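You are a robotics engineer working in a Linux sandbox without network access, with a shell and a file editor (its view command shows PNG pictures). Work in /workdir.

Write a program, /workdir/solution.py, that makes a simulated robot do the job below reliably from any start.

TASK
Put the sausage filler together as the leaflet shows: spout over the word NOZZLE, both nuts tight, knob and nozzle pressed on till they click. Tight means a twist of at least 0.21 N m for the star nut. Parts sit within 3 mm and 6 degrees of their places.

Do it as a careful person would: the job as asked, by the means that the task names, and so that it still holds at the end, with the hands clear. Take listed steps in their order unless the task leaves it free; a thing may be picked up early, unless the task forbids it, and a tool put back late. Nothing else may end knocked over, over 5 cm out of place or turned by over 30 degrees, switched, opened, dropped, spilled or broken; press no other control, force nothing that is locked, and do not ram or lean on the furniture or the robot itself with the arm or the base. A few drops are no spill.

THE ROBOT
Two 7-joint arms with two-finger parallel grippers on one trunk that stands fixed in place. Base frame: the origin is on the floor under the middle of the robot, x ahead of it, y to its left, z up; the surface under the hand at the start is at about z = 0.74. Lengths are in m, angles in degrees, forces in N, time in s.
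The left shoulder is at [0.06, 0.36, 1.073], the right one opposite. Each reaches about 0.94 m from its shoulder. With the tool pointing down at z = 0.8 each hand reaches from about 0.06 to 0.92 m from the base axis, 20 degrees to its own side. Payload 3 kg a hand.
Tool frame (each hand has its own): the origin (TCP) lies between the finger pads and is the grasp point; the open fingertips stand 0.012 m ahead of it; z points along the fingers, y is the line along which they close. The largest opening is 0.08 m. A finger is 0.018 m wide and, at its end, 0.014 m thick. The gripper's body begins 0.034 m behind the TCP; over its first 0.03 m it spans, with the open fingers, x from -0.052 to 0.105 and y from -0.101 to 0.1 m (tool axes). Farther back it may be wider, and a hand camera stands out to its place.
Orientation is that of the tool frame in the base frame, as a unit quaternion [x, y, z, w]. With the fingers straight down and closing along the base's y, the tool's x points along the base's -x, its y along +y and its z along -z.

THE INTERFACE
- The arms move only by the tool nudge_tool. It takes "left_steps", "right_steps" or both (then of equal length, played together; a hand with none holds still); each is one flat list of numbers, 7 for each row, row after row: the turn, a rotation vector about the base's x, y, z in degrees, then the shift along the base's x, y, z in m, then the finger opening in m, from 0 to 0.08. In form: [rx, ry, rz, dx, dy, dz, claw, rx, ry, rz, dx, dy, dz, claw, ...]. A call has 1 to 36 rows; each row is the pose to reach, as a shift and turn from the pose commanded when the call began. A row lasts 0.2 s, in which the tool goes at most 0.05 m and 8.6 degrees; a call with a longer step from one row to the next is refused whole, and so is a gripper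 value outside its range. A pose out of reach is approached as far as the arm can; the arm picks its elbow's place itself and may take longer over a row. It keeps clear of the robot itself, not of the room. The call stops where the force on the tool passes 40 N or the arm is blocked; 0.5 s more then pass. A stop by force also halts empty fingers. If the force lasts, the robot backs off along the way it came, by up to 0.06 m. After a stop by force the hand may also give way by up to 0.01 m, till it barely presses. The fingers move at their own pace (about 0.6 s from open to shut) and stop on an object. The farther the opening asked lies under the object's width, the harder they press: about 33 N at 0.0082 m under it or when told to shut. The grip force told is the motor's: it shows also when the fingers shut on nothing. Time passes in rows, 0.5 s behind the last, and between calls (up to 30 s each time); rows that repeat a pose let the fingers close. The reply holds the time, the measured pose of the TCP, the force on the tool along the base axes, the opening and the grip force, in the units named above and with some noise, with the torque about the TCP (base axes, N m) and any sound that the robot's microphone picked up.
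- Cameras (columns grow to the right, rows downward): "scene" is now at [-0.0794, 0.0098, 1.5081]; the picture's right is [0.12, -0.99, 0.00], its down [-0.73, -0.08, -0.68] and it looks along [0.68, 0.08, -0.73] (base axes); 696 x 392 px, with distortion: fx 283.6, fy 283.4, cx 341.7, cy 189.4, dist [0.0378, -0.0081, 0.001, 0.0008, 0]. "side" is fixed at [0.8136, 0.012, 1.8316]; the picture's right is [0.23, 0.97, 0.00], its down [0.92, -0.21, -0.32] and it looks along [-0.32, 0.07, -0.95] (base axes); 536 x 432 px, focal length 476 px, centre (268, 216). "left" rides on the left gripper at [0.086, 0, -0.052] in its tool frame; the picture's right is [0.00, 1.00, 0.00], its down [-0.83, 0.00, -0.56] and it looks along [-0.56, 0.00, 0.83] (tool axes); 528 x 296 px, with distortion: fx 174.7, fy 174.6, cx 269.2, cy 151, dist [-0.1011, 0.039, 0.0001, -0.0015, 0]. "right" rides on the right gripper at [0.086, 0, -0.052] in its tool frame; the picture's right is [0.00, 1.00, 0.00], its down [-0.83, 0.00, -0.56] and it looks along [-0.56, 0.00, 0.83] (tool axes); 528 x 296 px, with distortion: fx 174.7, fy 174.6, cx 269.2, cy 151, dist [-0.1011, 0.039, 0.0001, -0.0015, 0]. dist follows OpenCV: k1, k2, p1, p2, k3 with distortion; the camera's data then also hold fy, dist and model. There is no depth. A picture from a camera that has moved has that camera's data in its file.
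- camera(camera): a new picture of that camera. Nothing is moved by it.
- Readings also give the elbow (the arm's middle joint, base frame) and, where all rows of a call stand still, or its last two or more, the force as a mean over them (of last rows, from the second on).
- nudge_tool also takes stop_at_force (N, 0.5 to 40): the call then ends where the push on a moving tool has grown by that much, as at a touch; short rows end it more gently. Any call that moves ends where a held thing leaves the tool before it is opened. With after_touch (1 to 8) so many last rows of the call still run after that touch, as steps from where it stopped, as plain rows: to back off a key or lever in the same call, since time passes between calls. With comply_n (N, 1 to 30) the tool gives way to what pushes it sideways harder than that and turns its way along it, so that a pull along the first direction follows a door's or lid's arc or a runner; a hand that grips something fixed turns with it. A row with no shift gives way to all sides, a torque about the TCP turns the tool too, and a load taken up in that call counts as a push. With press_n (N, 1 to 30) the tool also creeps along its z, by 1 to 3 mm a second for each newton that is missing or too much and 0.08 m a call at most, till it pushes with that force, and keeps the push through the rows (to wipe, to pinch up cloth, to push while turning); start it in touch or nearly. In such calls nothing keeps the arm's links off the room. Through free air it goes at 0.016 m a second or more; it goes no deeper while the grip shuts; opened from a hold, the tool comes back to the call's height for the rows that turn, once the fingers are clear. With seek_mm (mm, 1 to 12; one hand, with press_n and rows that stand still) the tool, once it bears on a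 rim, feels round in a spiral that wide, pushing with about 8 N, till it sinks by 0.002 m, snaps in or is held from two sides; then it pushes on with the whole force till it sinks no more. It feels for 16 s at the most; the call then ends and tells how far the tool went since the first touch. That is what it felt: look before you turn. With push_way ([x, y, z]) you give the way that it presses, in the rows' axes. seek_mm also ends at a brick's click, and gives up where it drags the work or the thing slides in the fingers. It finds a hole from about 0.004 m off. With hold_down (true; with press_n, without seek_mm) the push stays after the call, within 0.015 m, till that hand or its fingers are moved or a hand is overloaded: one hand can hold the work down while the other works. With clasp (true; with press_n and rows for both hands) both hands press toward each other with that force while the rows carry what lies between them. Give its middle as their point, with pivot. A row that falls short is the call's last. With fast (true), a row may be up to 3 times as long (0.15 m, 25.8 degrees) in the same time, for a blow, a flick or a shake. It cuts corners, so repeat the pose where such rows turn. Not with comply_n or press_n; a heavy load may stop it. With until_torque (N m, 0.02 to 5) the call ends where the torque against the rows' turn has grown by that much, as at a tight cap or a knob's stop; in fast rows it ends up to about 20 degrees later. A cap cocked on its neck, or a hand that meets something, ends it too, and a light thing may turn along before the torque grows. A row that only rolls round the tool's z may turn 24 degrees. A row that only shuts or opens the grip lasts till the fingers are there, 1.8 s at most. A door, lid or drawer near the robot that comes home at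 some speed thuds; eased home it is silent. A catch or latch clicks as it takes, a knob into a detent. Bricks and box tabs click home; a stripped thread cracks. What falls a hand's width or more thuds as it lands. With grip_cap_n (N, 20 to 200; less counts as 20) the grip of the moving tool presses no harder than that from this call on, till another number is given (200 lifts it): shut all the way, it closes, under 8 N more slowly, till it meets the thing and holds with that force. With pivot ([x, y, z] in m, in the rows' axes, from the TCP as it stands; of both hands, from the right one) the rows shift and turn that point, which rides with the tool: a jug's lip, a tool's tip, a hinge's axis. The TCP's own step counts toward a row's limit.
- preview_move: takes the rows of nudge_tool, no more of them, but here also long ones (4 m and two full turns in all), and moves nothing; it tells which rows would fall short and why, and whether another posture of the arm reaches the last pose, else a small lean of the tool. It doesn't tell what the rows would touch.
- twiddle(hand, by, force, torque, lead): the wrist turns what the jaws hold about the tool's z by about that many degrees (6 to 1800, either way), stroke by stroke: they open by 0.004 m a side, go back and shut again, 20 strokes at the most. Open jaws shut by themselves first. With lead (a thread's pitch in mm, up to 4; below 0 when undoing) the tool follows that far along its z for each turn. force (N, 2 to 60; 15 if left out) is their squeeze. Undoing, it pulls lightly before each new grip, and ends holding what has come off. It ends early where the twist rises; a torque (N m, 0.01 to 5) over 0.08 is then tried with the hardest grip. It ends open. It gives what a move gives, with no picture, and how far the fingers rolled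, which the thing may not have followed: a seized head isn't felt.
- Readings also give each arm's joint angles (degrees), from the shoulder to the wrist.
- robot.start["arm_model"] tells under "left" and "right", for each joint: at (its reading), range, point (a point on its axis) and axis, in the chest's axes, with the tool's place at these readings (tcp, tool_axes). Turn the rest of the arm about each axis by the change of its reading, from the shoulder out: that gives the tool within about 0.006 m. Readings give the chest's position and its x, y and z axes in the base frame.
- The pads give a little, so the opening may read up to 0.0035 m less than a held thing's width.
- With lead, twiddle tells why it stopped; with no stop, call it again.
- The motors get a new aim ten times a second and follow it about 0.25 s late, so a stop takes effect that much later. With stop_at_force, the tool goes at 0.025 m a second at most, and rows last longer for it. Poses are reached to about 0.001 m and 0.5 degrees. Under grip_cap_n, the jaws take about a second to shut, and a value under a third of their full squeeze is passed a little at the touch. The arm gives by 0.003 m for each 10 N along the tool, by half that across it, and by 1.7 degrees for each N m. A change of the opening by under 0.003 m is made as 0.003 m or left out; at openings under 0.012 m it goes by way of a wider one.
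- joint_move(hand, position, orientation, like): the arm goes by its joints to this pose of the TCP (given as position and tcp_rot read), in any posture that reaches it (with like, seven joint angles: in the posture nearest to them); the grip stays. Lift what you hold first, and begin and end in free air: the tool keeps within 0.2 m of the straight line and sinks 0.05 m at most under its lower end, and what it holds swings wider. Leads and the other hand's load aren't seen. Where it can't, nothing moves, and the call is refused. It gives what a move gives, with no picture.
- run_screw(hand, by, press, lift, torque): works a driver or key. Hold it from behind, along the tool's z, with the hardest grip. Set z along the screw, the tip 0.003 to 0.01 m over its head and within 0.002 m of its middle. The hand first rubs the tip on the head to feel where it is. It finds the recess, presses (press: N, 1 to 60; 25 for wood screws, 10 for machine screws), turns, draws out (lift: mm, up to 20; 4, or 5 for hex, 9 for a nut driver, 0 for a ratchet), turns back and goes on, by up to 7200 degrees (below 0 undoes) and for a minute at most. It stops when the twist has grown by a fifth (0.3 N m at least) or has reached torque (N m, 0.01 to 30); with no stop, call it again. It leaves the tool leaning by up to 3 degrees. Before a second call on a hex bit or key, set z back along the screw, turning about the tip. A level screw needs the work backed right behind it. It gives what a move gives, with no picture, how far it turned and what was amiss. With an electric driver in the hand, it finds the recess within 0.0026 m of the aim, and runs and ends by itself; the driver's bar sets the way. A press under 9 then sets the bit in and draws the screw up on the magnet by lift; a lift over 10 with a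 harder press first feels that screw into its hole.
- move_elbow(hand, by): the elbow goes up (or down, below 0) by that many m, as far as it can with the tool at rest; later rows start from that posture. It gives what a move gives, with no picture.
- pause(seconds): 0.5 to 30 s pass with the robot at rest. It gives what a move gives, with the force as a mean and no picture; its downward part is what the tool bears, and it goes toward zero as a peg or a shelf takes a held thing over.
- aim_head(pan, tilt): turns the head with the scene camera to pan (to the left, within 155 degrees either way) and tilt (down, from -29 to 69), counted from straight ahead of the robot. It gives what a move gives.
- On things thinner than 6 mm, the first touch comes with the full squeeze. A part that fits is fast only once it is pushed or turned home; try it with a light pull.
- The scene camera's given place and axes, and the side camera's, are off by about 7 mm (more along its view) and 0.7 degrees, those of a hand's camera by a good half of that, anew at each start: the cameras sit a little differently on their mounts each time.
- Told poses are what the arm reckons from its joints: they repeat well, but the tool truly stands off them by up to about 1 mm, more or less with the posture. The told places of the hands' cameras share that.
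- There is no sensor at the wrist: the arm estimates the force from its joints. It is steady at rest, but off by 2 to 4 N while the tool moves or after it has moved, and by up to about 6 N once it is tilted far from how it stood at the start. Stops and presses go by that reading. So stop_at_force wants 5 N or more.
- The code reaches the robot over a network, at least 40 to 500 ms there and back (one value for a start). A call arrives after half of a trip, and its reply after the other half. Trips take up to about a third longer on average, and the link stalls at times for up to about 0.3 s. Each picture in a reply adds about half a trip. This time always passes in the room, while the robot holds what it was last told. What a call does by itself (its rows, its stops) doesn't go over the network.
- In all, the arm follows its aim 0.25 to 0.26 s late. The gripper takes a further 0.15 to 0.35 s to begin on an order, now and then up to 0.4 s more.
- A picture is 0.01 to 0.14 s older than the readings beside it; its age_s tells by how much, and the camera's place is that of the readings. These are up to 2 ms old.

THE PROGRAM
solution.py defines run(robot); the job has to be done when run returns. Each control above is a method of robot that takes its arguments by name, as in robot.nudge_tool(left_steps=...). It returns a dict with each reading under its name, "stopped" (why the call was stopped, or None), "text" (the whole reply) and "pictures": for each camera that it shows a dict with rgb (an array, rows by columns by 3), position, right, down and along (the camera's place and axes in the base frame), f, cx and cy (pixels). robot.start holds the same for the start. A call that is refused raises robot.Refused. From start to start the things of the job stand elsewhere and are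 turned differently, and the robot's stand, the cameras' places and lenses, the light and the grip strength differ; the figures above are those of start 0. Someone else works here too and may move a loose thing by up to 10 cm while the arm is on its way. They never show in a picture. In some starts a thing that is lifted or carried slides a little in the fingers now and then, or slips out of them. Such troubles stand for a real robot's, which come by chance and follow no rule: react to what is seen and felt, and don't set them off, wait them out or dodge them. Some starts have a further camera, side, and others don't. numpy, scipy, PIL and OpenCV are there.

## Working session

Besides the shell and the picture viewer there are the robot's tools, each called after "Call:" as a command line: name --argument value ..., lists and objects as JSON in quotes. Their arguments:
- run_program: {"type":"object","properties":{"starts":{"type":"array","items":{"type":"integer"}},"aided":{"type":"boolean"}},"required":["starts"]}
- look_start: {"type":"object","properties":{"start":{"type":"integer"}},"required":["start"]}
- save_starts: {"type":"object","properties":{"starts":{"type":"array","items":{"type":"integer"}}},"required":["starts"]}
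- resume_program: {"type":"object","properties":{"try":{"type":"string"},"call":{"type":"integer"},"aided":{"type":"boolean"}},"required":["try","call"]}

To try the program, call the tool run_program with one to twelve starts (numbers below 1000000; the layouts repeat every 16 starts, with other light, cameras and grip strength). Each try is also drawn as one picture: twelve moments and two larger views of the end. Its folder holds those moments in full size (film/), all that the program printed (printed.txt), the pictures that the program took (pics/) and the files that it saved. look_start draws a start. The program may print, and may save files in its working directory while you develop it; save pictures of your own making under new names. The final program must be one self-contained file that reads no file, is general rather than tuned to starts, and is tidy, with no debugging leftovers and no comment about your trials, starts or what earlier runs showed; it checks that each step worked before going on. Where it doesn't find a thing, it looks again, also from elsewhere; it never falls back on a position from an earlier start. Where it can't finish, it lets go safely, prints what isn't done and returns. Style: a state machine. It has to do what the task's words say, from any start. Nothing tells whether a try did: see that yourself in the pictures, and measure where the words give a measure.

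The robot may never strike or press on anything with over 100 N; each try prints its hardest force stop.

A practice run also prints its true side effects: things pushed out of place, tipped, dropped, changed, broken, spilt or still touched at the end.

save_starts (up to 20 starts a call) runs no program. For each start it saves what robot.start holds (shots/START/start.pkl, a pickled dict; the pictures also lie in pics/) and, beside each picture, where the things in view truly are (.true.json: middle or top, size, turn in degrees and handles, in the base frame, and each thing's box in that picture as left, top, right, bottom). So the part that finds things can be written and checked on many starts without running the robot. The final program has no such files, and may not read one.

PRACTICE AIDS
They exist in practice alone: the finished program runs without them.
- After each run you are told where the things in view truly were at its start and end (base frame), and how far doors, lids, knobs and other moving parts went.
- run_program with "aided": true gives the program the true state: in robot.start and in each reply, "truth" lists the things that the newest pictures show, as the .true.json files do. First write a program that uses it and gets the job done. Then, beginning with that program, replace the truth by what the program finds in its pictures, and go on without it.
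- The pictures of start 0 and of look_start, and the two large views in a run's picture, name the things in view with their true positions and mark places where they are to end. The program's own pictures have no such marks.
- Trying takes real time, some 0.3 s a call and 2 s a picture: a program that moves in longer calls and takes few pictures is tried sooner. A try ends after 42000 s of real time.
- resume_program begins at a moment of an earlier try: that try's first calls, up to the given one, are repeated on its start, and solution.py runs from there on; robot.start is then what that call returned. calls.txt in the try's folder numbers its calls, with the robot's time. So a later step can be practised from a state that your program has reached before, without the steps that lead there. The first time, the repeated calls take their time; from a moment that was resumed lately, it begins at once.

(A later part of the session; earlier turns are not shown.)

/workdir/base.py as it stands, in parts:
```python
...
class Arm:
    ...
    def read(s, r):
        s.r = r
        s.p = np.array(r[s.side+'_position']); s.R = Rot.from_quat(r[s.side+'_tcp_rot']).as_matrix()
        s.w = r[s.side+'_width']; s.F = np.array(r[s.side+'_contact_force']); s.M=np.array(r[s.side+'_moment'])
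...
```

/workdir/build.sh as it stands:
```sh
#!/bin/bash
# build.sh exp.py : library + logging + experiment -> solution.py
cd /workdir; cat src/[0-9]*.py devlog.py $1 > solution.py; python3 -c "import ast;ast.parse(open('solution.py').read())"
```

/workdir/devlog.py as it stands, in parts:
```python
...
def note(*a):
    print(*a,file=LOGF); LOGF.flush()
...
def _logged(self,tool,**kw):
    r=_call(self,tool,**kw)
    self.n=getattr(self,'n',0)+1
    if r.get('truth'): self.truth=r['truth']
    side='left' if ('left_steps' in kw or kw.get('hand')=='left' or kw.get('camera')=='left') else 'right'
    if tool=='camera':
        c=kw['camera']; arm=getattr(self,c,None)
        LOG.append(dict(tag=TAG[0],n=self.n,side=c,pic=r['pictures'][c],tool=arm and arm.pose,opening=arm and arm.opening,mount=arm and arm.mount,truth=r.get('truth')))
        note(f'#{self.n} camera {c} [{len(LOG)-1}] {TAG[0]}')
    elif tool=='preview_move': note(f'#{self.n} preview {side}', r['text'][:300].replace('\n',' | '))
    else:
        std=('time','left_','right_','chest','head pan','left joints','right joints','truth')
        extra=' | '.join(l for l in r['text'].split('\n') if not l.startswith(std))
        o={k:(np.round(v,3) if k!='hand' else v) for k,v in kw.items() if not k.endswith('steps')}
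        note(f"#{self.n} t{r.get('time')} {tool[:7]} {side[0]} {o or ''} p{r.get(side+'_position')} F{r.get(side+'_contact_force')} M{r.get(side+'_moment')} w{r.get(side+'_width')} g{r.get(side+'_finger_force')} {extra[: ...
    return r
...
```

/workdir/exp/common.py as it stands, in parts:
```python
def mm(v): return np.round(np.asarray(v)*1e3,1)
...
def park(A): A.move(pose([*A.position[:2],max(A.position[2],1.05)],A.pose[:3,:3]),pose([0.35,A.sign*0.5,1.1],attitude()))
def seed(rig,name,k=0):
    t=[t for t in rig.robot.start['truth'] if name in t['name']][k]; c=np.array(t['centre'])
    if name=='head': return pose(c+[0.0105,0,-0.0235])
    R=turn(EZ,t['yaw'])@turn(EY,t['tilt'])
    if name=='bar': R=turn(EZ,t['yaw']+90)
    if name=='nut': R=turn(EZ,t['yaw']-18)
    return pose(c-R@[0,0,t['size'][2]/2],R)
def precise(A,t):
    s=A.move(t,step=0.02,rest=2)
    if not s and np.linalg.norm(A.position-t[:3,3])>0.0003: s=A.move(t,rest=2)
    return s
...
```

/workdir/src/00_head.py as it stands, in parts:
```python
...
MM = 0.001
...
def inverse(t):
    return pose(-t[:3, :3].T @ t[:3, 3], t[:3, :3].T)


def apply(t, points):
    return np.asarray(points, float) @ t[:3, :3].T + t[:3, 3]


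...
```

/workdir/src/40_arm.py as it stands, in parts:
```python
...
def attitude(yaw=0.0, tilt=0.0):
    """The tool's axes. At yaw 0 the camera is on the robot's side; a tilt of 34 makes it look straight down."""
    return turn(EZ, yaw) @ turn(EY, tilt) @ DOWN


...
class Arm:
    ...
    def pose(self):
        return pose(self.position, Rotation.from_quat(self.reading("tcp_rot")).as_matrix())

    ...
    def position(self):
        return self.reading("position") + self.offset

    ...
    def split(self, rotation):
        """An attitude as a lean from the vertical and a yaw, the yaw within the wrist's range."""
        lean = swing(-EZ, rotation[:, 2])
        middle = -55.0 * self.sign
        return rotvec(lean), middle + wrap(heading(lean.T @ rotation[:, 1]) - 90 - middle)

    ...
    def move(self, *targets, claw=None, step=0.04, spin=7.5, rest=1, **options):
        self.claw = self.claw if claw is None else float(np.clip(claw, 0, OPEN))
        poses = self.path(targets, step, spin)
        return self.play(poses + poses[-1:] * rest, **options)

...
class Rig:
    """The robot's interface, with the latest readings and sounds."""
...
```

```bash
cd /workdir && sed -n '28,200p' runs/006_start0/log.txt | cut -c1-330
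```

```text
#28 t51.0 nudge_t r  p[0.3492, -0.4988, 1.0993] F[0.0, -0.6, 0.5] M[0.07, 0.22, 0.03] w0.0799 g0.1 
stand [595.3  28.9 751.7] lean[0. 0.] yaw-0.1
#29 t57.4 nudge_t l  p[0.5768, 0.2513, 0.8588] F[0.7, -1.0, -2.3] M[0.04, 0.13, -0.24] w0.0799 g0.1 
#30 camera left [12] pick head
head far [609.9 249.5 750.6] lean[-0.  0.] yaw-1.6 near [610.1 249.4 750.4] lean[-0.  0.] yaw-1.4 0.4722026228062523
#31 t59.6 nudge_t l  p[0.5763, 0.2494, 0.8232] F[0.0, -0.9, -1.2] M[0.07, 0.01, -0.04] w0.0244 g0.1 
#32 t61.2 nudge_t l  p[0.5766, 0.2512, 0.7987] F[0.9, -0.9, -1.1] M[0.05, 0.15, -0.07] w0.0244 g0.1 
#33 t62.5 nudge_t l  p[0.5769, 0.2499, 0.7987] F[1.2, -0.8, -1.7] M[-0.01, 0.23, -0.02] w0.0244 g0.1 
#34 t64.6 nudge_t l  p[0.5769, 0.2499, 0.7988] F[1.2, -0.3, -1.3] M[-0.02, 0.27, -0.03] w0.005 g33.3 
#35 t65.8 pause r {'seconds': np.float64(0.5)} p[0.3493, -0.4987, 1.1] F[0.2, -1.9, -0.2] M[0.14, -0.12, -0.01] w0.0799 g0.0 
#36 t67.6 nudge_t l  p[0.5767, 0.2492, 0.8384] F[1.3, -0.8, -3.1] M[0.15, 0.22, -0.17] w0.005 g33.3 
#37 camera left [13] pick head
head held [-0.4 32.4 48.4] ax[-0.001 -0.001 -1.   ] -> [-0.6 32.  48.5] ax[-0.003  0.002 -1.   ] 0.44804556191265293
#38 t71.1 nudge_t l  p[0.5618, 0.0282, 1.0196] F[-0.3, -1.4, -2.0] M[0.13, 0.0, -0.25] w0.005 g33.4 
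#39 t74.2 nudge_t l  p[0.563, 0.0286, 0.8338] F[0.1, -2.0, -2.7] M[0.39, 0.09, -0.1] w0.005 g33.2 
#40 t75.6 nudge_t l  p[0.5622, 0.0287, 0.8346] F[0.6, -1.6, -2.9] M[0.36, 0.16, -0.18] w0.005 g33.0 
#41 camera left [14] held head
head held [-0.6 32.  48.5] ax[-0.003  0.002 -1.   ] -> [ 0.3 31.8 48.4] ax[-0.013  0.005 -1.   ] 0.5049695807154945
#42 camera left [15] held head
stand seen [595.3  28.9 751.7] lean[0. 0.] yaw-0.1 -> [595.6  30.5 751.7] lean[0. 0.] yaw-0.0 0.5186158542542251
#43 t77.6 nudge_t l  p[0.5633, 0.0288, 0.8222] F[0.9, -1.8, -2.4] M[0.19, 0.1, 0.02] w0.005 g32.7 
#44 t79.0 nudge_t l  p[0.5621, 0.0296, 0.8213] F[1.0, -1.9, -2.5] M[0.09, 0.05, 0.06] w0.005 g33.3 
#45 t80.6 nudge_t l {'stop_at_force': np.int64(8)} p[0.5627, 0.0289, 0.8146] F[0.5, -1.5, -0.9] M[0.06, 0.06, -0.04] w0.005 g32.7 stopped in row 3 (left hand): the force on the tool changed by as much as was asked; the commanded pose now lies on the row's line, as far along as the tool got
lowered: left [ 0.1 -0.5  0.9] stopped in row 3 (left hand): the force on the tool changed by as much as was asked; the commanded pose now lies on the row's line, as far along as the tool got
#46 t82.2 nudge_t l  p[0.5626, 0.0297, 0.8147] F[0.4, -1.6, -0.5] M[0.11, -0.02, -0.02] w0.0198 g0.0 
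#47 t83.5 nudge_t l  p[0.5619, 0.0296, 0.8547] F[1.1, -0.2, -1.8] M[-0.05, 0.25, -0.11] w0.0198 g0.0 
#48 camera left [16] held head
head seen [595.6  30.5 765.7] lean[0. 0.] yaw-0.0 -> [595.7  29.6 765.8] lean[0. 0.] yaw0.2 0.4872382178424984
#49 t85.4 nudge_t l  p[0.5627, 0.0295, 0.9748] F[1.0, 0.4, -2.5] M[0.02, 0.11, -0.17] w0.0198 g0.0 
#50 camera scene [17] held head
TRUTH [([0.584, 0.03, 0.791], -88.0, 90)]
#51 t89.8 nudge_t l  p[0.4174, 0.2497, 0.8309] F[0.9, 1.3, -1.2] M[-0.34, -0.07, -0.05] w0.0799 g0.1 
#52 camera left [18] pick ring
ring far [445.1 249.3 758.4] lean[-0.  0.] yaw-88.8 near [445.4 249.3 758.4] lean[-0.  0.] yaw-89.3 0.7491765303012959
#53 t91.5 nudge_t l  p[0.4177, 0.2493, 0.7953] F[1.0, -1.1, -1.5] M[-0.01, 0.18, 0.24] w0.0241 g0.0 
#54 t93.0 nudge_t l  p[0.4178, 0.2491, 0.7721] F[-1.0, 0.7, 6.3] M[-0.2, -0.03, -0.04] w0.0238 g0.0 
#55 t94.4 nudge_t l  p[0.4178, 0.2491, 0.772] F[-1.8, 0.3, 9.5] M[-0.25, -0.07, -0.07] w0.0238 g0.0 
#56 t96.1 nudge_t l  p[0.4179, 0.2489, 0.7721] F[-1.9, 0.7, 10.6] M[-0.28, 0.02, -0.11] w0.0069 g32.9 
#57 t97.3 pause r {'seconds': np.float64(0.5)} p[0.3491, -0.4989, 1.1001] F[-0.6, -0.4, 0.4] M[0.2, 0.09, 0.01] w0.0799 g0.0 
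#58 t99.0 nudge_t l  p[0.4177, 0.2489, 0.8085] F[0.3, 0.0, -1.2] M[-0.04, 0.0, -0.26] w0.0069 g33.1 
#59 camera left [19] pick ring
ring held [ 0.4 26.4 14. ] ax[ 0.004 -0.002 -1.   ] -> [-1.  26.  13.8] ax[ 0.01  -0.003 -1.   ] 0.7781597876282126
#60 t104.4 nudge_t l  p[0.594, 0.0038, 1.0195] F[-0.1, -0.3, -0.7] M[-0.03, 0.09, -0.11] w0.0069 g33.2 
#61 t106.5 nudge_t l  p[0.5959, 0.0056, 0.9057] F[-0.7, -1.3, 3.7] M[0.46, 0.17, 0.16] w0.0069 g32.6 stops so far: 1, the hardest at 106 N | stopped in row 8 (left hand): the force on the tool passed its limit at 106 N (the readings are from after the stop); the commanded pose is now the measured one
#62 camera left [20] held ring
ring held [-1.  26.  13.8] ax[ 0.01  -0.003 -1.   ] -> [-1.1 26.  13.9] ax[ 0.012 -0.001 -1.   ] 0.7695546474797677
#63 camera left [21] held ring
head seen [595.7  29.6 765.8] lean[0. 0.] yaw0.2 -> [597.   29.3 765.8] lean[0. 0.] yaw0.6 0.43807376870120057
#64 t108.7 nudge_t l  p[0.5982, 0.0059, 0.9054] F[0.4, 0.0, -0.4] M[0.09, 0.04, 0.02] w0.0069 g32.5 stops so far: 2, the hardest at 106 N | stopped in row 2 (left hand): the force on the tool passed its limit at 53 N (the readings are from after the stop); the commanded pose is now the measured one
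#65 t110.1 nudge_t l {'stop_at_force': np.int64(6)} p[0.5987, 0.0058, 0.9053] F[1.8, -0.3, -0.8] M[0.08, 0.16, 0.0] w0.0069 g32.5 stops so far: 2, the hardest at 106 N | stopped in row 3 (left hand): the force on the tool changed by as much as was asked; the commanded pose now lies on the row's line, as far along as the tool got
lowered: left [ 3.3  2.8 78.9] stopped in row 3 (left hand): the force on the tool changed by as much as was asked; the commanded pose now lies on the row's line, as far along as the tool got
#66 t111.3 nudge_t l  p[0.5986, 0.0058, 0.9063] F[1.8, -0.6, -0.8] M[0.05, 0.2, -0.08] w0.0069 g33.3 stops so far: 2, the hardest at 106 N
#67 t113.0 nudge_t l  p[0.5987, 0.0094, 0.906] F[0.3, 8.3, 0.6] M[-0.3, 0.15, -0.08] w0.0188 g0.1 stops so far: 2, the hardest at 106 N
#68 t114.3 nudge_t l  p[0.5981, 0.006, 0.9464] F[2.0, -0.1, -0.4] M[-0.03, 0.18, -0.11] w0.0201 g0.1 stops so far: 2, the hardest at 106 N
#69 camera left [22] held ring
ring seen [597.   29.3 798.8] lean[0. 0.] yaw0.6 -> [599.   28.7 798.9] lean[0. 0.] yaw0.6 0.44639120164782226
#70 t116.2 nudge_t l  p[0.5985, 0.0059, 1.0662] F[0.9, 0.5, -1.1] M[0.05, 0.1, -0.26] w0.0201 g0.1 stops so far: 2, the hardest at 106 N
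#71 camera scene [23] held ring
TRUTH [([0.597, 0.029, 0.814], -6.0, 19)]
#72 t121.6 nudge_t l  p[0.5612, 0.4523, 0.9084] F[0.6, 0.1, -2.3] M[0.02, -0.01, 0.06] w0.0795 g0.1 stops so far: 2, the hardest at 106 N
#73 camera left [24] pick barrel
barrel far [562.4 451.6 750.2] lean[ 0. -0.] yaw6.3 near [562.4 450.3 749.8] lean[-0. -0.] yaw7.1 0.6138224007715253
#74 t123.3 nudge_t l  p[0.561, 0.45, 0.8717] F[1.2, 0.0, -1.4] M[0.03, 0.22, -0.09] w0.0795 g0.1 stops so far: 2, the hardest at 106 N
#75 t124.9 nudge_t l  p[0.5619, 0.4497, 0.8479] F[1.2, -1.0, -2.2] M[0.15, 0.2, 0.13] w0.0795 g0.1 stops so far: 2, the hardest at 106 N
#76 t126.2 nudge_t l  p[0.5618, 0.4506, 0.847] F[1.2, -1.0, -1.8] M[0.12, 0.25, 0.18] w0.0795 g0.0 stops so far: 2, the hardest at 106 N
#77 t128.2 nudge_t l  p[0.5617, 0.4507, 0.8469] F[1.1, -1.1, -1.9] M[0.08, 0.25, 0.11] w0.0591 g33.2 stops so far: 2, the hardest at 106 N
#78 t129.4 pause r {'seconds': np.float64(0.5)} p[0.3494, -0.4988, 1.1001] F[0.8, -1.8, 0.8] M[0.2, 0.17, 0.05] w0.0799 g0.0 stops so far: 2, the hardest at 106 N
#79 t131.1 nudge_t l  p[0.5613, 0.4503, 0.8873] F[0.5, -0.6, -4.0] M[-0.01, 0.02, -0.1] w0.0591 g32.5 stops so far: 2, the hardest at 106 N
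#80 camera left [25] pick barrel
barrel held [ 0.2 -0.6 97.6] ax[-0.006  0.003 -1.   ] -> [ 0.  -0.3 96.9] ax[-0.008  0.002 -1.   ] 0.6705809296163614
#81 t135.7 nudge_t l  p[0.5962, 0.0303, 1.0698] F[0.6, -0.2, -2.3] M[-0.05, 0.25, 0.0] w0.0591 g33.2 stops so far: 2, the hardest at 106 N
#82 t138.4 nudge_t l  p[0.5973, 0.0302, 0.926] F[0.5, -0.4, -2.2] M[-0.02, 0.02, -0.01] w0.0591 g33.2 stops so far: 2, the hardest at 106 N
#83 t139.7 nudge_t l  p[0.5962, 0.0302, 0.9257] F[0.4, -0.7, -2.3] M[0.05, 0.07, -0.16] w0.0591 g33.3 stops so far: 2, the hardest at 106 N
#84 camera left [26] held barrel
barrel held [ 0.  -0.3 96.9] ax[-0.008  0.002 -1.   ] -> [ 0.2 -0.2 96.8] ax[-0.008  0.002 -1.   ] 0.5729545102059147
#85 camera left [27] held barrel
head seen [597.   29.3 765.8] lean[0. 0.] yaw0.6 -> [595.4  28.  765.8] lean[0. 0.] yaw0.5 0.2801903049014491
#86 t141.9 nudge_t l  p[0.5962, 0.0299, 0.9121] F[0.1, -0.1, -2.5] M[-0.21, 0.08, -0.1] w0.0591 g33.1 stops so far: 2, the hardest at 106 N
#87 t143.3 nudge_t l  p[0.5962, 0.0297, 0.9128] F[0.1, -0.1, -2.4] M[-0.14, 0.11, -0.14] w0.0591 g32.9 stops so far: 2, the hardest at 106 N
#88 t144.6 nudge_t l {'stop_at_force': np.int64(8)} p[0.5964, 0.0295, 0.9098] F[-0.3, -0.2, -2.1] M[-0.15, 0.03, -0.16] w0.0591 g32.7 stops so far: 2, the hardest at 106 N | stopped in row 3 (left hand): the force on the tool changed by as much as was asked; the commanded pose now lies on the row's line, as far along as the tool
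lowered: left [ 0.2 -0.5  9.3] stopped in row 3 (left hand): the force on the tool changed by as much as was asked; the commanded pose now lies on the row's line, as far along as the tool got
#89 t146.3 nudge_t l  p[0.5965, 0.0296, 0.91] F[0.3, -0.1, -0.8] M[-0.07, 0.05, -0.14] w0.0799 g0.1 stops so far: 2, the hardest at 106 N
#90 t147.7 nudge_t l  p[0.5961, 0.0296, 0.9592] F[0.9, -0.3, -0.8] M[0.03, 0.18, -0.15] w0.0799 g0.0 stops so far: 2, the hardest at 106 N
#91 camera left [28] held barrel
barrel seen [597.   29.3 803.8] lean[0. 0.] yaw0.6 -> [594.6  27.  803.8] lean[0. 0.] yaw0.6 0.4538673000420559
#92 camera scene [29] held barrel
TRUTH [([0.594, 0.026, 0.859], -1.0, 0)]
#93 t152.7 nudge_t l  p[0.6724, 0.4408, 0.9708] F[0.9, -0.3, -0.1] M[0.02, 0.04, -0.01] w0.0799 g0.1 stops so far: 2, the hardest at 106 N
#94 camera left [30] pick plunger
plunger far [673.5 440.5 751.1] lean[-0.   0.1] yaw-85.8 near [673.3 438.9 751. ] lean[0.  0.1] yaw-84.7 0.6772261828547462
#95 t154.4 nudge_t l  p[0.6733, 0.4395, 0.9359] F[1.7, -0.3, -1.1] M[0.05, 0.09, -0.16] w0.0399 g0.0 stops so far: 2, the hardest at 106 N
#96 t156.0 nudge_t l  p[0.6721, 0.4388, 0.9108] F[1.5, -1.2, -1.2] M[0.07, 0.11, -0.01] w0.0399 g0.1 stops so far: 2, the hardest at 106 N
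#97 t157.4 nudge_t l  p[0.6734, 0.439, 0.9107] F[0.9, -1.5, -1.2] M[0.13, 0.15, -0.08] w0.0399 g0.0 stops so far: 2, the hardest at 106 N
#98 t159.1 nudge_t l  p[0.6734, 0.439, 0.9106] F[1.0, -1.5, -1.1] M[0.13, 0.15, -0.1] w0.0099 g32.6 stops so far: 2, the hardest at 106 N
#99 t160.3 pause r {'seconds': np.float64(0.5)} p[0.3493, -0.4988, 1.1001] F[0.3, -1.8, -1.0] M[0.27, 0.13, 0.15] w0.0799 g0.1 stops so far: 2, the hardest at 106 N
#100 t162.1 nudge_t l  p[0.6733, 0.4395, 0.9504] F[1.1, -1.1, -3.3] M[0.01, 0.06, -0.19] w0.0099 g32.9 stops so far: 2, the hardest at 106 N
#101 camera left [31] pick plunger
plunger held [ -0.7  -0.7 160. ] ax[ 0.007  0.    -1.   ] -> [ -0.7  -0.3 160.2] ax[ 0.002  0.002 -1.   ] 0.7348265016180607
#102 t167.0 nudge_t l  p[0.5931, 0.0264, 1.1194] F[1.3, 0.5, -2.3] M[0.06, 0.25, -0.09] w0.0099 g33.5 stops so far: 2, the hardest at 106 N
#103 t168.5 nudge_t l  p[0.5939, 0.0269, 1.084] F[1.5, 0.2, -1.2] M[-0.02, 0.2, 0.03] w0.0099 g32.8 stops so far: 2, the hardest at 106 N
#104 t169.9 nudge_t l  p[0.594, 0.0269, 1.0837] F[1.3, 0.1, -1.2] M[0.17, 0.24, 0.08] w0.0099 g33.6 stops so far: 2, the hardest at 106 N
#105 camera left [32] held plunger
plunger held [ -0.7  -0.3 160.2] ax[ 0.002  0.002 -1.   ] -> [ -0.1  -0.2 160.3] ax[-0.003  0.001 -1.   ] 0.6937982106373812
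#106 camera left [33] held plunger
barrel seen [594.6  27.  803.8] lean[0. 0.] yaw0.6 -> [594.   26.1 803.7] lean[ 0. -0.] yaw0.5 0.5727528809757763
#107 t172.1 nudge_t l  p[0.5926, 0.0268, 1.0726] F[1.3, -0.5, -1.3] M[-0.02, 0.04, -0.02] w0.0099 g32.5 stops so far: 2, the hardest at 106 N
#108 t173.4 nudge_t l  p[0.5924, 0.0263, 1.073] F[1.5, -0.5, -1.6] M[0.05, 0.1, -0.09] w0.0099 g33.2 stops so far: 2, the hardest at 106 N
#109 t175.2 nudge_t l {'stop_at_force': np.int64(10)} p[0.5925, 0.0264, 1.0635] F[1.6, -0.5, -2.7] M[0.03, 0.08, 0.11] w0.0099 g33.3 stops so far: 2, the hardest at 106 N | stopped in row 5 (left hand): the force on the tool changed by as much as was asked; the commanded pose now lies on the row's line, as far along as the tool 
lowered: left [-0.1  0.  99.8] stopped in row 5 (left hand): the force on the tool changed by as much as was asked; the commanded pose now lies on the row's line, as far along as the tool got
#110 t177.0 nudge_t l  p[0.5926, 0.0261, 1.0648] F[1.5, -1.0, -0.2] M[0.05, 0.03, 0.09] w0.0399 g0.1 stops so far: 2, the hardest at 106 N
#111 t178.3 nudge_t l  p[0.5923, 0.0267, 1.1146] F[1.9, -1.1, -1.3] M[0.15, 0.13, -0.05] w0.0399 g0.0 stops so far: 2, the hardest at 106 N
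#112 camera left [34] held plunger
plunger seen [594.   26.1 803.7] lean[ 0. -0.] yaw0.5 -> [594.4  25.4 803.7] lean[ 0. -0.] yaw0.5 0.28114199513804067
#113 camera scene [35] held plunger
TRUTH [([0.593, 0.026, 0.988], 0.0, 1), ([0.614, -0.391, 0.767], 55.0, 0)]
#114 t182.9 nudge_t l  p[0.3486, 0.4997, 1.0998] F[0.6, -1.7, -1.0] M[0.19, 0.03, 0.05] w0.0399 g0.0 stops so far: 2, the hardest at 106 N
#115 t188.7 nudge_t r  p[0.5131, 0.2221, 1.0294] F[0.2, -1.7, 0.1] M[0.05, 0.12, 0.22] w0.0799 g0.1 stops so far: 2, the hardest at 106 N
#116 t190.0 nudge_t r  p[0.5249, 0.2776, 1.0319] F[-0.3, -1.7, 0.3] M[0.18, -0.27, 0.18] w0.0799 g0.1 right hand out of reach, approached as far as the arm can: row 2 (row 2: the arm is stretched; short by 0.01 m and 2.0 degrees) | stops so far: 2, the hardest at 106 N
#117 camera right [36] pick bar
bar far [565.2 450.1 751.7] lean[-0. -0.] yaw102.4 near [564.9 450.1 751.7] lean[-0. -0.] yaw108.3 0.05737088178664178
#118 t191.8 nudge_t r  p[0.5249, 0.2784, 1.0286] F[0.5, -1.7, 1.0] M[0.21, -0.12, 0.17] w0.0601 g0.1 right hand out of reach, approached as far as the arm can: row 1 (row 1: the arm is stretched; short by 0.035 m and 5.0 degrees) | stops so far: 2, the hardest at 106 N
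#119 t192.8 nudge_t r  p[0.5249, 0.2787, 1.0259] F[-0.1, -1.9, 0.1] M[0.21, -0.07, 0.18] w0.0601 g0.1 right hand out of reach, approached as far as the arm can: row 1 (row 1: the arm is stretched; short by 0.018 m and 2.0 degrees) | stops so far: 2, the hardest at 106 N
#120 t193.7 nudge_t r  p[0.5246, 0.2797, 1.023] F[-0.3, -1.0, 0.4] M[0.13, 0.0, 0.12] w0.0601 g0.0 right hand out of reach, approached as far as the arm can: row 1 (row 1: the arm is stretched; short by 0.036 m and 5.0 degrees) | stops so far: 2, the hardest at 106 N
#121 t195.8 nudge_t r  p[0.5246, 0.2797, 1.0231] F[-0.4, -1.0, 0.4] M[0.12, 0.0, 0.13] w0.0 g25.9 stops so far: 2, the hardest at 106 N
#122 t197.0 pause r {'seconds': np.float64(0.5)} p[0.5246, 0.2797, 1.0231] F[-0.3, -1.2, 0.4] M[0.14, 0.0, 0.13] w0.0 g26.0 stops so far: 2, the hardest at 106 N
#123 t197.9 nudge_t r  p[0.5244, 0.2792, 1.029] F[0.7, -1.5, 1.3] M[0.18, 0.14, 0.01] w0.0 g25.3 right hand out of reach, approached as far as the arm can: row 1 (row 1: the arm is stretched; short by 0.007 m and 0.0 degrees) | stops so far: 2, the hardest at 106 N
#124 camera right [37] pick bar
bar held [ -25.7 -172.9  271.7] ax[-0.001 -0.006 -1.   ] -> [ -26.3 -176.   269.6] ax[ 0.017  0.003 -1.   ] 0.07904263258076881
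#125 t202.7 nudge_t r  p[0.4452, 0.1234, 1.0306] F[0.3, -1.1, 1.3] M[-0.06, 0.18, -0.01] w0.0 g25.8 stops so far: 2, the hardest at 106 N
#126 t205.9 nudge_t r  p[0.4441, 0.1233, 1.2185] F[-0.1, -1.6, 0.3] M[0.03, 0.04, 0.03] w0.0 g25.4 stops so far: 2, the hardest at 106 N
#127 t207.2 nudge_t r  p[0.445, 0.1243, 1.2185] F[1.6, -2.9, 0.4] M[0.1, 0.1, 0.01] w0.0 g25.2 stops so far: 2, the hardest at 106 N
#128 camera right [38] held bar
bar held [ -26.3 -176.   269.6] ax[ 0.017  0.003 -1.   ] -> [ -25.3 -175.9  269.8] ax[ 0.015  0.002 -1.   ] 0.17031319553592764
#129 camera right [39] held bar
stand seen [595.6  30.5 751.7] lean[0. 0.] yaw-0.0 -> [593.8  26.1 751.7] lean[0. 0.] yaw0.3 0.6181243123165377
#130 t209.4 nudge_t r  p[0.4426, 0.1185, 1.2144] F[0.0, -1.5, 1.4] M[0.01, 0.08, 0.12] w0.0 g25.7 stops so far: 2, the hardest at 106 N
#131 t210.7 nudge_t r  p[0.4426, 0.1187, 1.2132] F[0.1, -1.9, 1.6] M[0.08, 0.06, 0.15] w0.0 g25.7 stops so far: 2, the hardest at 106 N
#132 t213.5 nudge_t r {'stop_at_force': np.int64(8)} p[0.4421, 0.1185, 1.1765] F[-0.1, -1.7, 0.5] M[0.01, 0.02, 0.35] w0.0 g25.5 stops so far: 2, the hardest at 106 N
lowered: left [-0.5 -0.1 -3. ] None
#133 t214.6 nudge_t r  p[0.4418, 0.1185, 1.1774] F[-0.9, -2.3, 0.4] M[0.06, -0.07, 0.22] w0.0 g25.5 stops so far: 2, the hardest at 106 N
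#134 t216.6 nudge_t r  p[0.4418, 0.1186, 1.1774] F[-0.8, -1.9, 0.3] M[0.04, -0.04, 0.22] w0.0502 g0.0 stops so far: 2, the hardest at 106 N
#135 t217.9 nudge_t r  p[0.442, 0.1181, 1.2278] F[0.2, -1.6, 1.5] M[0.06, 0.13, 0.12] w0.0502 g0.1 stops so far: 2, the hardest at 106 N
#136 camera right [40] held bar
bar seen [595.6  30.5 908.7] lean[0. 0.] yaw-0.0 -> [593.5  31.3 908.6] lean[0. 0.] yaw0.6 0.18411480461701174
#137 camera scene [41] held bar
TRUTH [([0.594, 0.026, 0.859], -1.0, 0), ([0.62, -0.25, 0.772], -90.0, 0)]
#138 t223.1 nudge_t r  p[0.3495, -0.4985, 1.0993] F[0.4, -1.2, -0.1] M[-0.01, 0.18, 0.09] w0.0502 g0.1 stops so far: 2, the hardest at 106 N
```

```bash
cd /workdir && ls start0/pics pics tmp | head -80; cat runs/006_start0/printed.txt | head; python3 -c "
import json
for t in json.load(open('shots/0/pics/000_scene.true.json')): print(t)
"
```

```text
pics:

start0/pics:
000_left.json
000_left.png
000_right.json
000_right.png
000_scene.json
000_scene.png
000_side.json
000_side.png

tmp:
X0.pkl
a.png
b.png
c.png
e.py
fing.pkl
fing2.pkl
fing3_0.02.pkl
fing3_1e-06.pkl
o
sets.pkl
time_s
things
```

View /workdir/runs/006_start0/film.png

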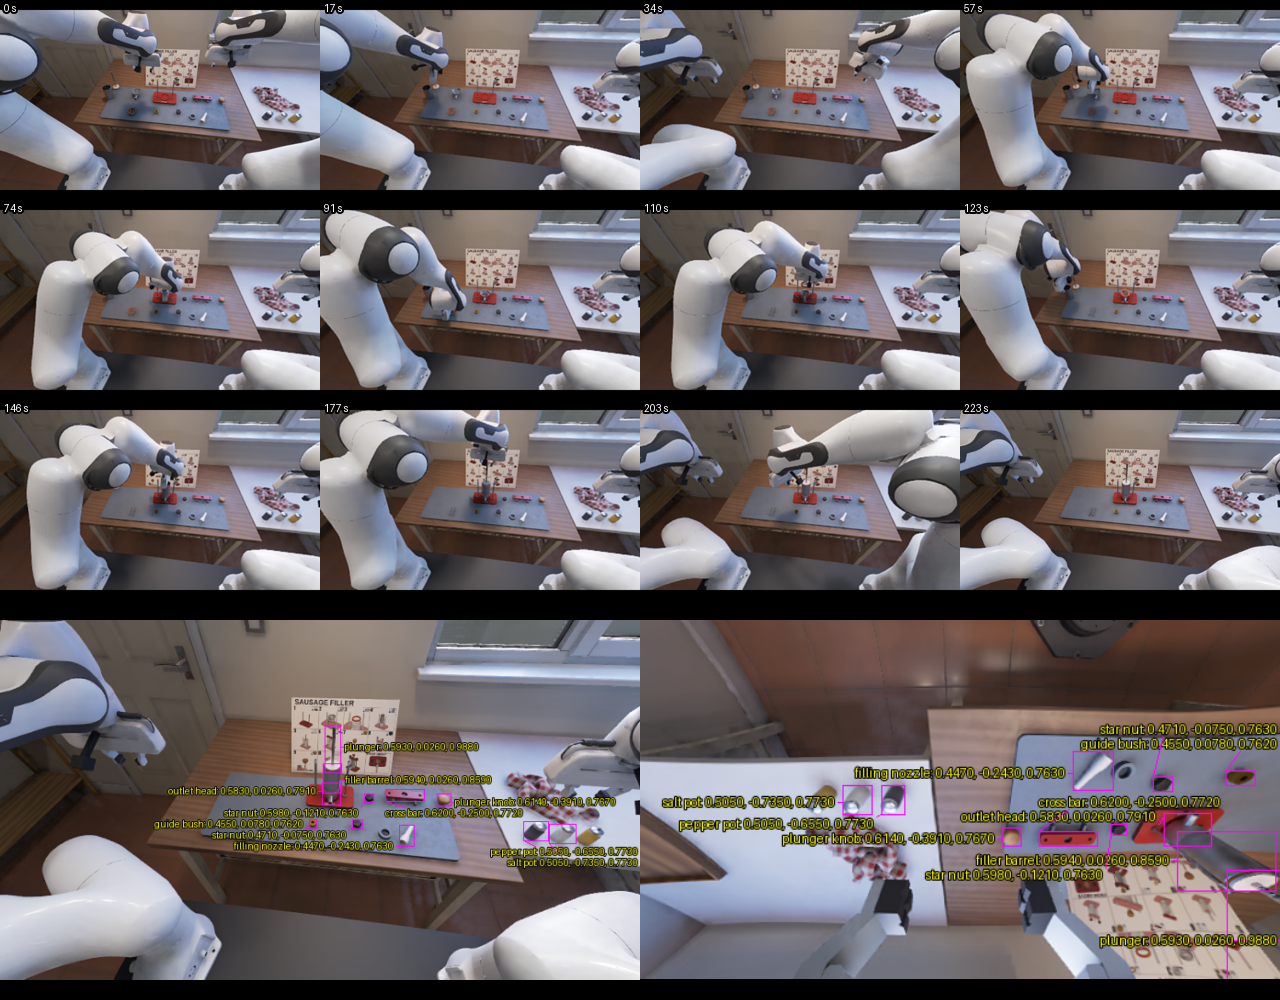

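```bash
cd /workdir && ls runs/ runs/001*/pics runs/002*/pics tmp/o | head -100; python3 -c "
import json
for t in json.load(open('shots/0/pics/000_scene.true.json'))['things']: print(t)
"
```

```text
tmp/o

runs/:
002_start0
003_start0
004_start0
005_start0
005_start1
005_start2
005_start3
005_start4
005_start5
005_start6
005_start7
006_start0

runs/002_start0/pics:
000_left.json
000_left.png
000_right.json
000_right.png
000_scene.json
000_scene.png
000_side.json
000_side.png
005_left.json
005_left.png
007_left.json
007_left.png
011_left.json
011_left.png
015_left.json
015_left.png
017_left.json
017_left.png
020_right.json
020_right.png
022_right.json
022_right.png
024_right.json
024_right.png
027_right.json
027_right.png
028_scene.json
028_scene.png
029_side.json
029_side.png
{'name': 'outlet head', 'centre': [0.599, 0.25, 0.775], 'size': [0.069, 0.047, 0.09], 'yaw': -90.0, 'tilt': 90, 'foot_top_z': [0.752, 0.799], 'box': [287, 170, 307, 195]}
{'name': 'sealing ring', 'centre': [0.445, 0.25, 0.762], 'size': [0.06, 0.06, 0.005], 'yaw': -90.0, 'tilt': 0, 'foot_top_z': [0.76, 0.765], 'box': [277, 212, 296, 227]}
{'name': 'filler barrel', 'centre': [0.562, 0.452, 0.804], 'size': [0.06, 0.06, 0.105], 'yaw': 8.0, 'tilt': 0, 'foot_top_z': [0.752, 0.857], 'box': [222, 163, 248, 196]}
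{'name': 'plunger', 'centre': [0.673, 0.441, 0.835], 'size': [0.052, 0.052, 0.167], 'yaw': -85.0, 'tilt': 0, 'foot_top_z': [0.752, 0.919], 'box': [241, 133, 260, 174]}
{'name': 'cross bar', 'centre': [0.62, -0.25, 0.772], 'size': [0.14, 0.036, 0.012], 'yaw': -90.0, 'tilt': 0, 'foot_top_z': [0.766, 0.778], 'box': [419, 184, 461, 197]}
{'name': 'guide bush', 'centre': [0.455, 0.078, 0.762], 'size': [0.028, 0.028, 0.02], 'yaw': 57.0, 'tilt': 0, 'foot_top_z': [0.752, 0.772], 'box': [336, 217, 344, 226]}
{'name': 'star nut', 'centre': [0.598, -0.121, 0.763], 'size': [0.032, 0.03, 0.022], 'yaw': -30.0, 'tilt': 0, 'foot_top_z': [0.752, 0.773], 'box': [397, 189, 406, 198]}
{'name': 'star nut', 'centre': [0.471, -0.075, 0.763], 'size': [0.032, 0.03, 0.022], 'yaw': -2.0, 'tilt': 0, 'foot_top_z': [0.752, 0.773], 'box': [383, 217, 394, 227]}
{'name': 'plunger knob', 'centre': [0.614, -0.391, 0.767], 'size': [0.044, 0.044, 0.03], 'yaw': 55.0, 'tilt': 0, 'foot_top_z': [0.752, 0.782], 'box': [476, 189, 490, 202]}
{'name': 'filling nozzle', 'centre': [0.445, -0.245, 0.763], 'size': [0.026, 0.026, 0.085], 'yaw': -27.0, 'tilt': 95, 'foot_top_z': [0.746, 0.78], 'box': [434, 223, 450, 247]}
{'name': 'filler stand', 'centre': [0.595, 0.03, 0.846], 'size': [0.18, 0.11, 0.188], 'yaw': -90.0, 'tilt': 0, 'foot_top_z': [0.752, 0.94], 'box': [332, 151, 384, 206]}
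{'name': 'grey chopping board', 'centre': [0.535, 0.03, 0.753], 'size': [0.86, 0.32, 0.026], 'yaw': -90.0, 'tilt': 0, 'foot_top_z': [0.74, 0.766], 'box': [218, 166, 501, 263]}
{'name': 'leaflet', 'centre': [0.839, -0.001, 0.873], 'size': [0.42, 0.193, 0.265], 'yaw': -87.0, 'tilt': 0, 'foot_top_z': [0.74, 1.005], 'box': [317, 84, 435, 170]}ls: cannot access 'runs/001*/pics': No such file or directory
```

```bash
cd /workdir && cat mont.py; python3 -c "
import cv2,glob,numpy as np
fs=sorted(glob.glob('runs/002_start0/pics/0*_left.png')+glob.glob('runs/002_start0/pics/0*_right.png'))
ims=[cv2.putText(cv2.resize(cv2.imread(f)[::-1,::-1].copy(),None,fx=0.6,fy=0.6),f[-13:-4],(5,15),0,0.5,(0,255,0)) for f in fs]
while len(ims)%4: ims.append(ims[0]*0)
cv2.imwrite('tmp/a.png',np.vstack([np.hstack(ims[i:i+4]) for i in range(0,len(ims),4)]))
"
```

```text
import sys,cv2,numpy as np
# mont.py out scale cols files...   (hand pictures are turned by 180 deg)
out,s,c=sys.argv[1],float(sys.argv[2]),int(sys.argv[3])
ims=[]
for f in sys.argv[4:]:
    crop=None
    if ':' in f: f,cr=f.split(':'); crop=list(map(int,cr.split(',')))
    im=cv2.imread(f)
    if crop: im=im[crop[1]:crop[3],crop[0]:crop[2]]
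    if 'left' in f or 'right' in f: im=im[::-1,::-1]
    im=cv2.resize(im,None,fx=s,fy=s,interpolation=cv2.INTER_CUBIC if s>1 else cv2.INTER_AREA)
    cv2.putText(im,f.split('/')[-1][:-4],(3,14),0,0.45,(0,255,255),1)
    ims.append(im)
h=max(i.shape[0] for i in ims); w=max(i.shape[1] for i in ims)
ims=[cv2.copyMakeBorder(i,0,h-i.shape[0],0,w-i.shape[1],0) for i in ims]
while len(ims)%c: ims.append(np.zeros_like(ims[0]))
cv2.imwrite(out,np.vstack([np.hstack(ims[i:i+c]) for i in range(0,len(ims),c)]))
```

View /workdir/tmp/a.png

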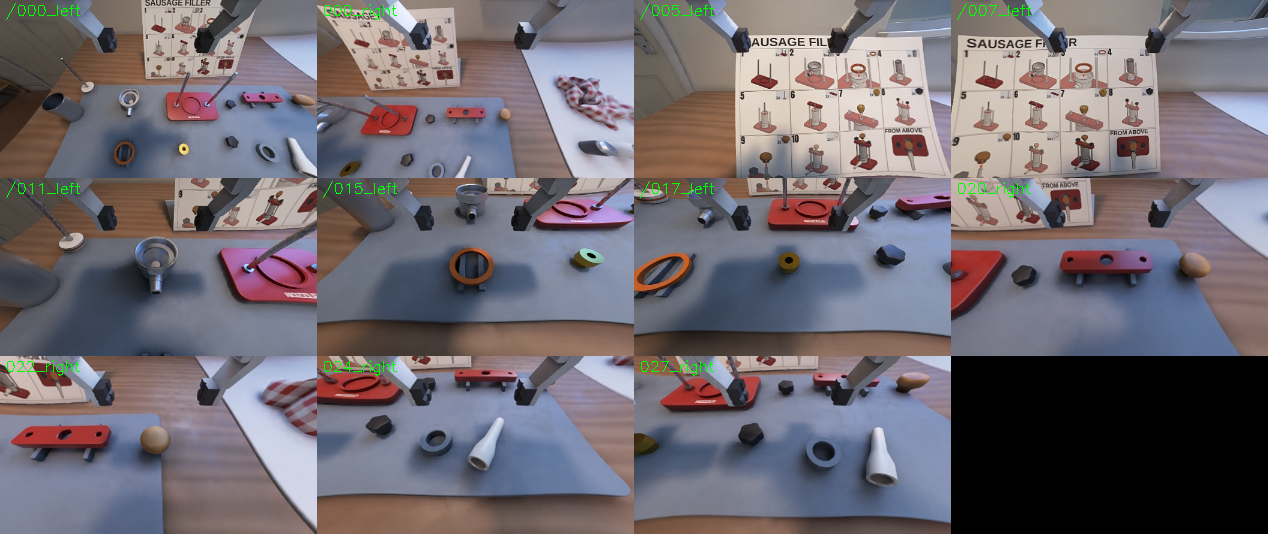

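```bash
cd /workdir && python3 mont.py tmp/a.png 4 1 runs/002_start0/pics/007_left.png:170,0,528,240
```

```text
(no output)
```

View /workdir/tmp/a.png

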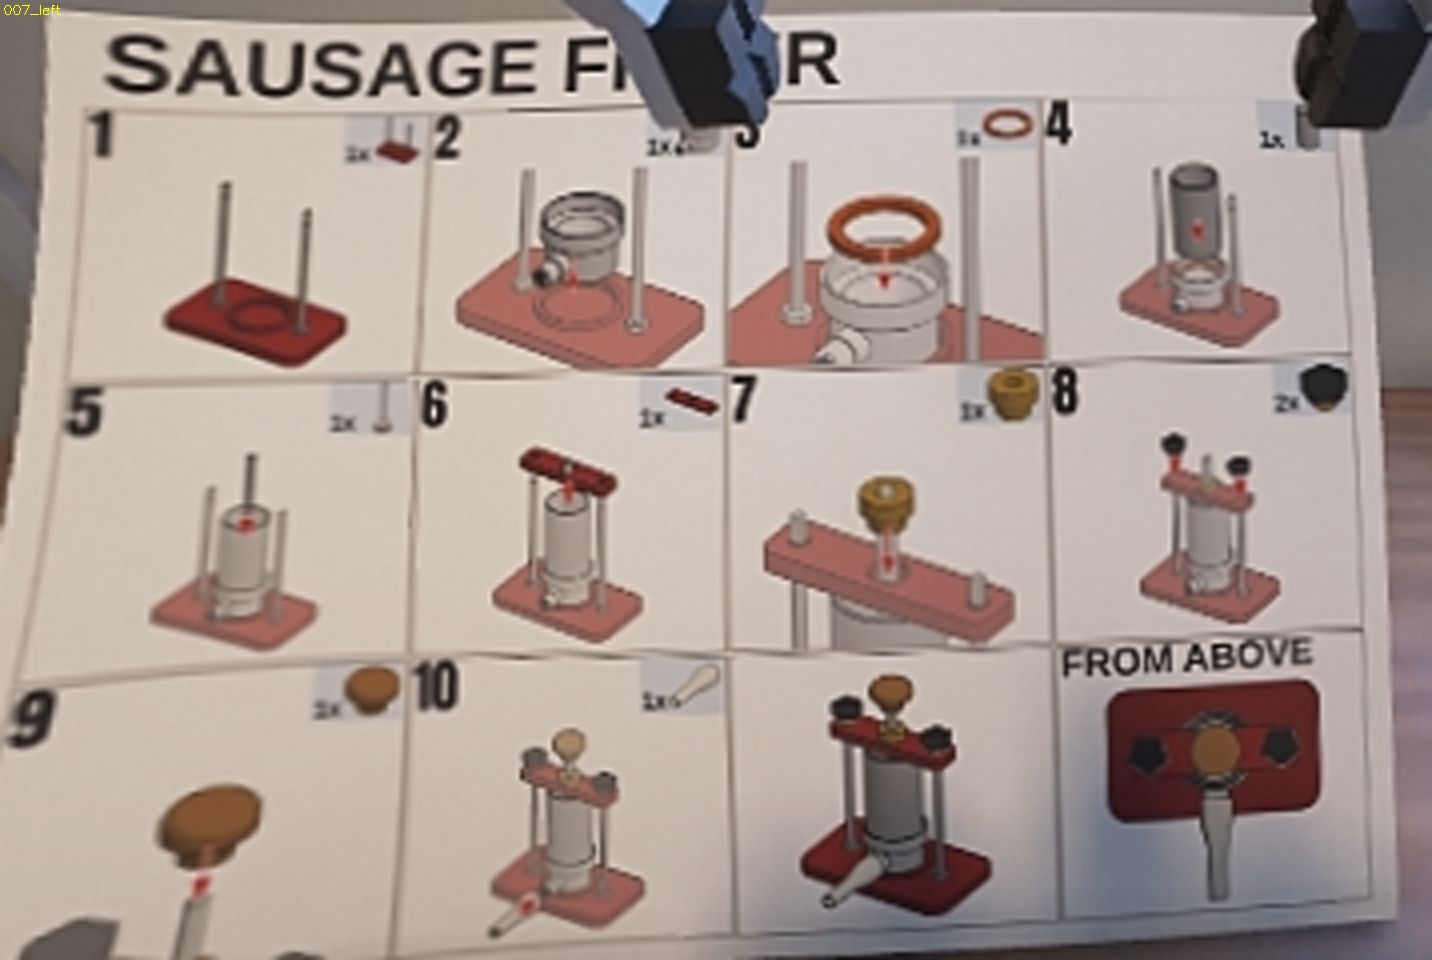

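```bash
cd /workdir
python3 - <<'E'
import re
s=open('exp/common.py').read()
s=s.replace("if name in t['name']][k]","if t['name'].endswith(name)][k]")
open('exp/common.py','w').write(s)
s=open('devlog.py').read()
s=s.replace("if name in t['name']]","if t['name'].endswith(name)]").replace("extra=' | '.join(l for l in r['text'].split('\\n') if not l.startswith(std))","extra=' | '.join(l for l in r['text'].split('\\n') if not l.startswith(std+('stops so far',))).replace('; the commanded pose now lies on the row\\'s line, as far along as the tool got','').replace('the force on the tool changed by as much as was asked','TOUCH')")
s=s.replace("o={k:(np.round(v,3) if k!='hand' else v) for k,v in kw.items() if not k.endswith('steps')}","o=' '.join(f'{k}={np.round(v,3)}' for k,v in kw.items() if not k.endswith('steps') and k!='hand')")
open('devlog.py','w').write(s)
E
cat > exp/probe.py <<'E'
def main(robot):
    rig=Rig(robot); L,R=rig.arms
    top=np.array([0.595,0.085,0.940])
    park(R); L.move(pose([0.5,0.2,1.1],attitude(0)),claw=0.0)
    # tool x,y of the rod; yaw chosen so the other rod stays clear
    for x,y,yaw,start in [(0,45,0,25),(0,95,0,25),(20,60,0,25),(28,60,0,25),(33,60,0,25),(38,60,0,25),(-40,0,0,30),(-50,0,0,30),(-54,0,0,30),(-58,0,0,30),(-45,16,0,30),(-45,22,0,30),(45,0,0,30),(65,0,0,30),(80,0,0,30),(95,0,0,30),(106,0,0,30),(112,0,0,30),(118,0,0,30),(95,16,0,30),(95,22,0,30)]:
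        Rm=attitude(yaw)
        if y>30: Rm=attitude(-90)
        p=top-Rm@np.array([x,y,0])*MM
        if y>30 and x>0: p=top-np.array([0,0.11,0])*(0)-Rm@np.array([x,y,0])*MM
        L.move(pose([*L.position[:2],0.99],L.pose[:3,:3]),pose([*p[:2],0.99],Rm)); precise(L,pose(p-[0,0,start*MM],Rm))
        s=L.move(pose(p-[0,0,0.095],Rm),step=0.004,stop_at_force=6,rest=0)
        note('PROBE',x,y,mm(apply(inverse(L.pose),top)),mm(apply(inverse(L.pose),top-[0,0.11,0])),bool(s))
    park(L)
E
cat exp/common.py exp/probe.py > tmp/e.py; ./build.sh tmp/e.py
```

```text
(no output)
```

Call:
run_program --starts '[0]'

```text
start 0: the program ran to its end; ended at 188 s after 84 calls; force stops 1, the hardest at 40 N; side effects: none; picture: runs/007_start0/film.png
truly, at the start (base frame, m): outlet head middle [0.599, 0.25, 0.775], turned -90.0 degrees; sealing ring middle [0.445, 0.25, 0.762], turned -90.0 degrees; filler barrel middle [0.562, 0.452, 0.804], turned 8.0 degrees; plunger middle [0.673, 0.441, 0.835], turned -85.0 degrees; cross bar middle [0.62, -0.25, 0.772], turned -90.0 degrees; guide bush middle [0.455, 0.078, 0.762], turned 57.0 degrees; star nut middle [0.598, -0.121, 0.763], turned -30.0 degrees; star nut middle [0.471, -0.075, 0.763], turned -2.0 degrees; plunger knob middle [0.614, -0.391, 0.767], turned 55.0 degrees; filling nozzle middle [0.445, -0.245, 0.763], turned -27.0 degrees; filler stand middle [0.595, 0.03, 0.846], turned -90.0 degrees; grey chopping board middle [0.535, 0.03, 0.753], turned -90.0 degrees; leaflet middle [0.839, -0.001, 0.873], turned -87.0 degrees
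truly, at the end (base frame, m): outlet head middle [0.599, 0.25, 0.775], turned -90.0 degrees; sealing ring middle [0.445, 0.25, 0.762], turned -90.0 degrees; filler barrel middle [0.562, 0.452, 0.804], turned 8.0 degrees; plunger middle [0.673, 0.441, 0.835], turned -85.0 degrees; cross bar middle [0.62, -0.25, 0.772], turned -90.0 degrees; guide bush middle [0.455, 0.078, 0.762], turned 57.0 degrees; star nut middle [0.598, -0.121, 0.763], turned -30.0 degrees; star nut middle [0.471, -0.075, 0.763], turned -2.0 degrees; plunger knob middle [0.614, -0.391, 0.767], turned 55.0 degrees; filling nozzle middle [0.447, -0.243, 0.763], turned 43.0 degrees; pepper pot middle [0.505, -0.655, 0.773], turned -90.0 degrees; salt pot middle [0.505, -0.735, 0.773], turned -90.0 degrees
```

```bash
cd /workdir && grep -E "PROBE|passed" runs/007_start0/log.txt | cut -c1-200
```

```text
PROBE 0 45 [  0.6  44.9 -34.7] [-109.4   45.2  -34.7] True
PROBE 0 95 [  0.3  94.5 -35.1] [-109.7   93.9  -35.1] True
PROBE 20 60 [ 21.4  59.8 -46.2] [-88.6  60.6 -46.2] True
PROBE 28 60 [ 29.4  60.4 -92.2] [-80.6  60.4 -92.5] True
PROBE 33 60 [ 32.8  59.6 -95.3] [-77.2  59.7 -95.5] False
PROBE 38 60 [ 37.4  59.8 -95.6] [-72.6  60.1 -95.3] False
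PROBE -40 0 [-39.6   0.5 -45.7] [ -39.8 -109.5  -45.7] True
PROBE -50 0 [-50.2  -0.4 -45.5] [ -49.3 -110.4  -45.5] True
#37 t79.5 nudge_t l stop_at_force=6 p[0.5408, 0.0845, 0.8944] F[1.8, -0.9, -1.0] M[0.07, 0.13, 0.02] w0.0099 g0.0 stopped in row 6 (left hand): the force on the tool passed its limit at 40 N (the read
PROBE -54 0 [-54.4   0.4 -45.4] [ -54.4 -109.6  -45.2] True
PROBE -58 0 [-57.8   0.  -95.4] [ -57.8 -110.   -95.2] False
PROBE -45 16 [-45.   16.2 -45.4] [-44.8 -93.8 -45. ] True
PROBE -45 22 [-45.   21.  -95.7] [-44.8 -89.  -95.5] False
PROBE 45 0 [ 45.6  -0.9 -81.1] [  45.6 -110.9  -80.7] True
PROBE 65 0 [ 65.1   0.3 -73.5] [  65.1 -109.7  -73.7] True
PROBE 80 0 [ 80.3   0.4 -57.5] [  80.3 -109.6  -57.9] True
PROBE 95 0 [ 95.2   0.2 -49.5] [  95.  -109.8  -49.5] True
PROBE 106 0 [105.8   0.1 -60.6] [ 105.5 -109.9  -60.6] True
PROBE 112 0 [112.4  -0.1 -95. ] [ 112.2 -110.1  -94.8] False
PROBE 118 0 [118.5   0.1 -93.9] [ 118.2 -109.9  -94.3] False
PROBE 95 16 [ 95.3  16.5 -94.9] [ 95.5 -93.5 -94.4] False
PROBE 95 22 [ 95.   22.7 -94.5] [ 95.3 -87.3 -94.5] False
```

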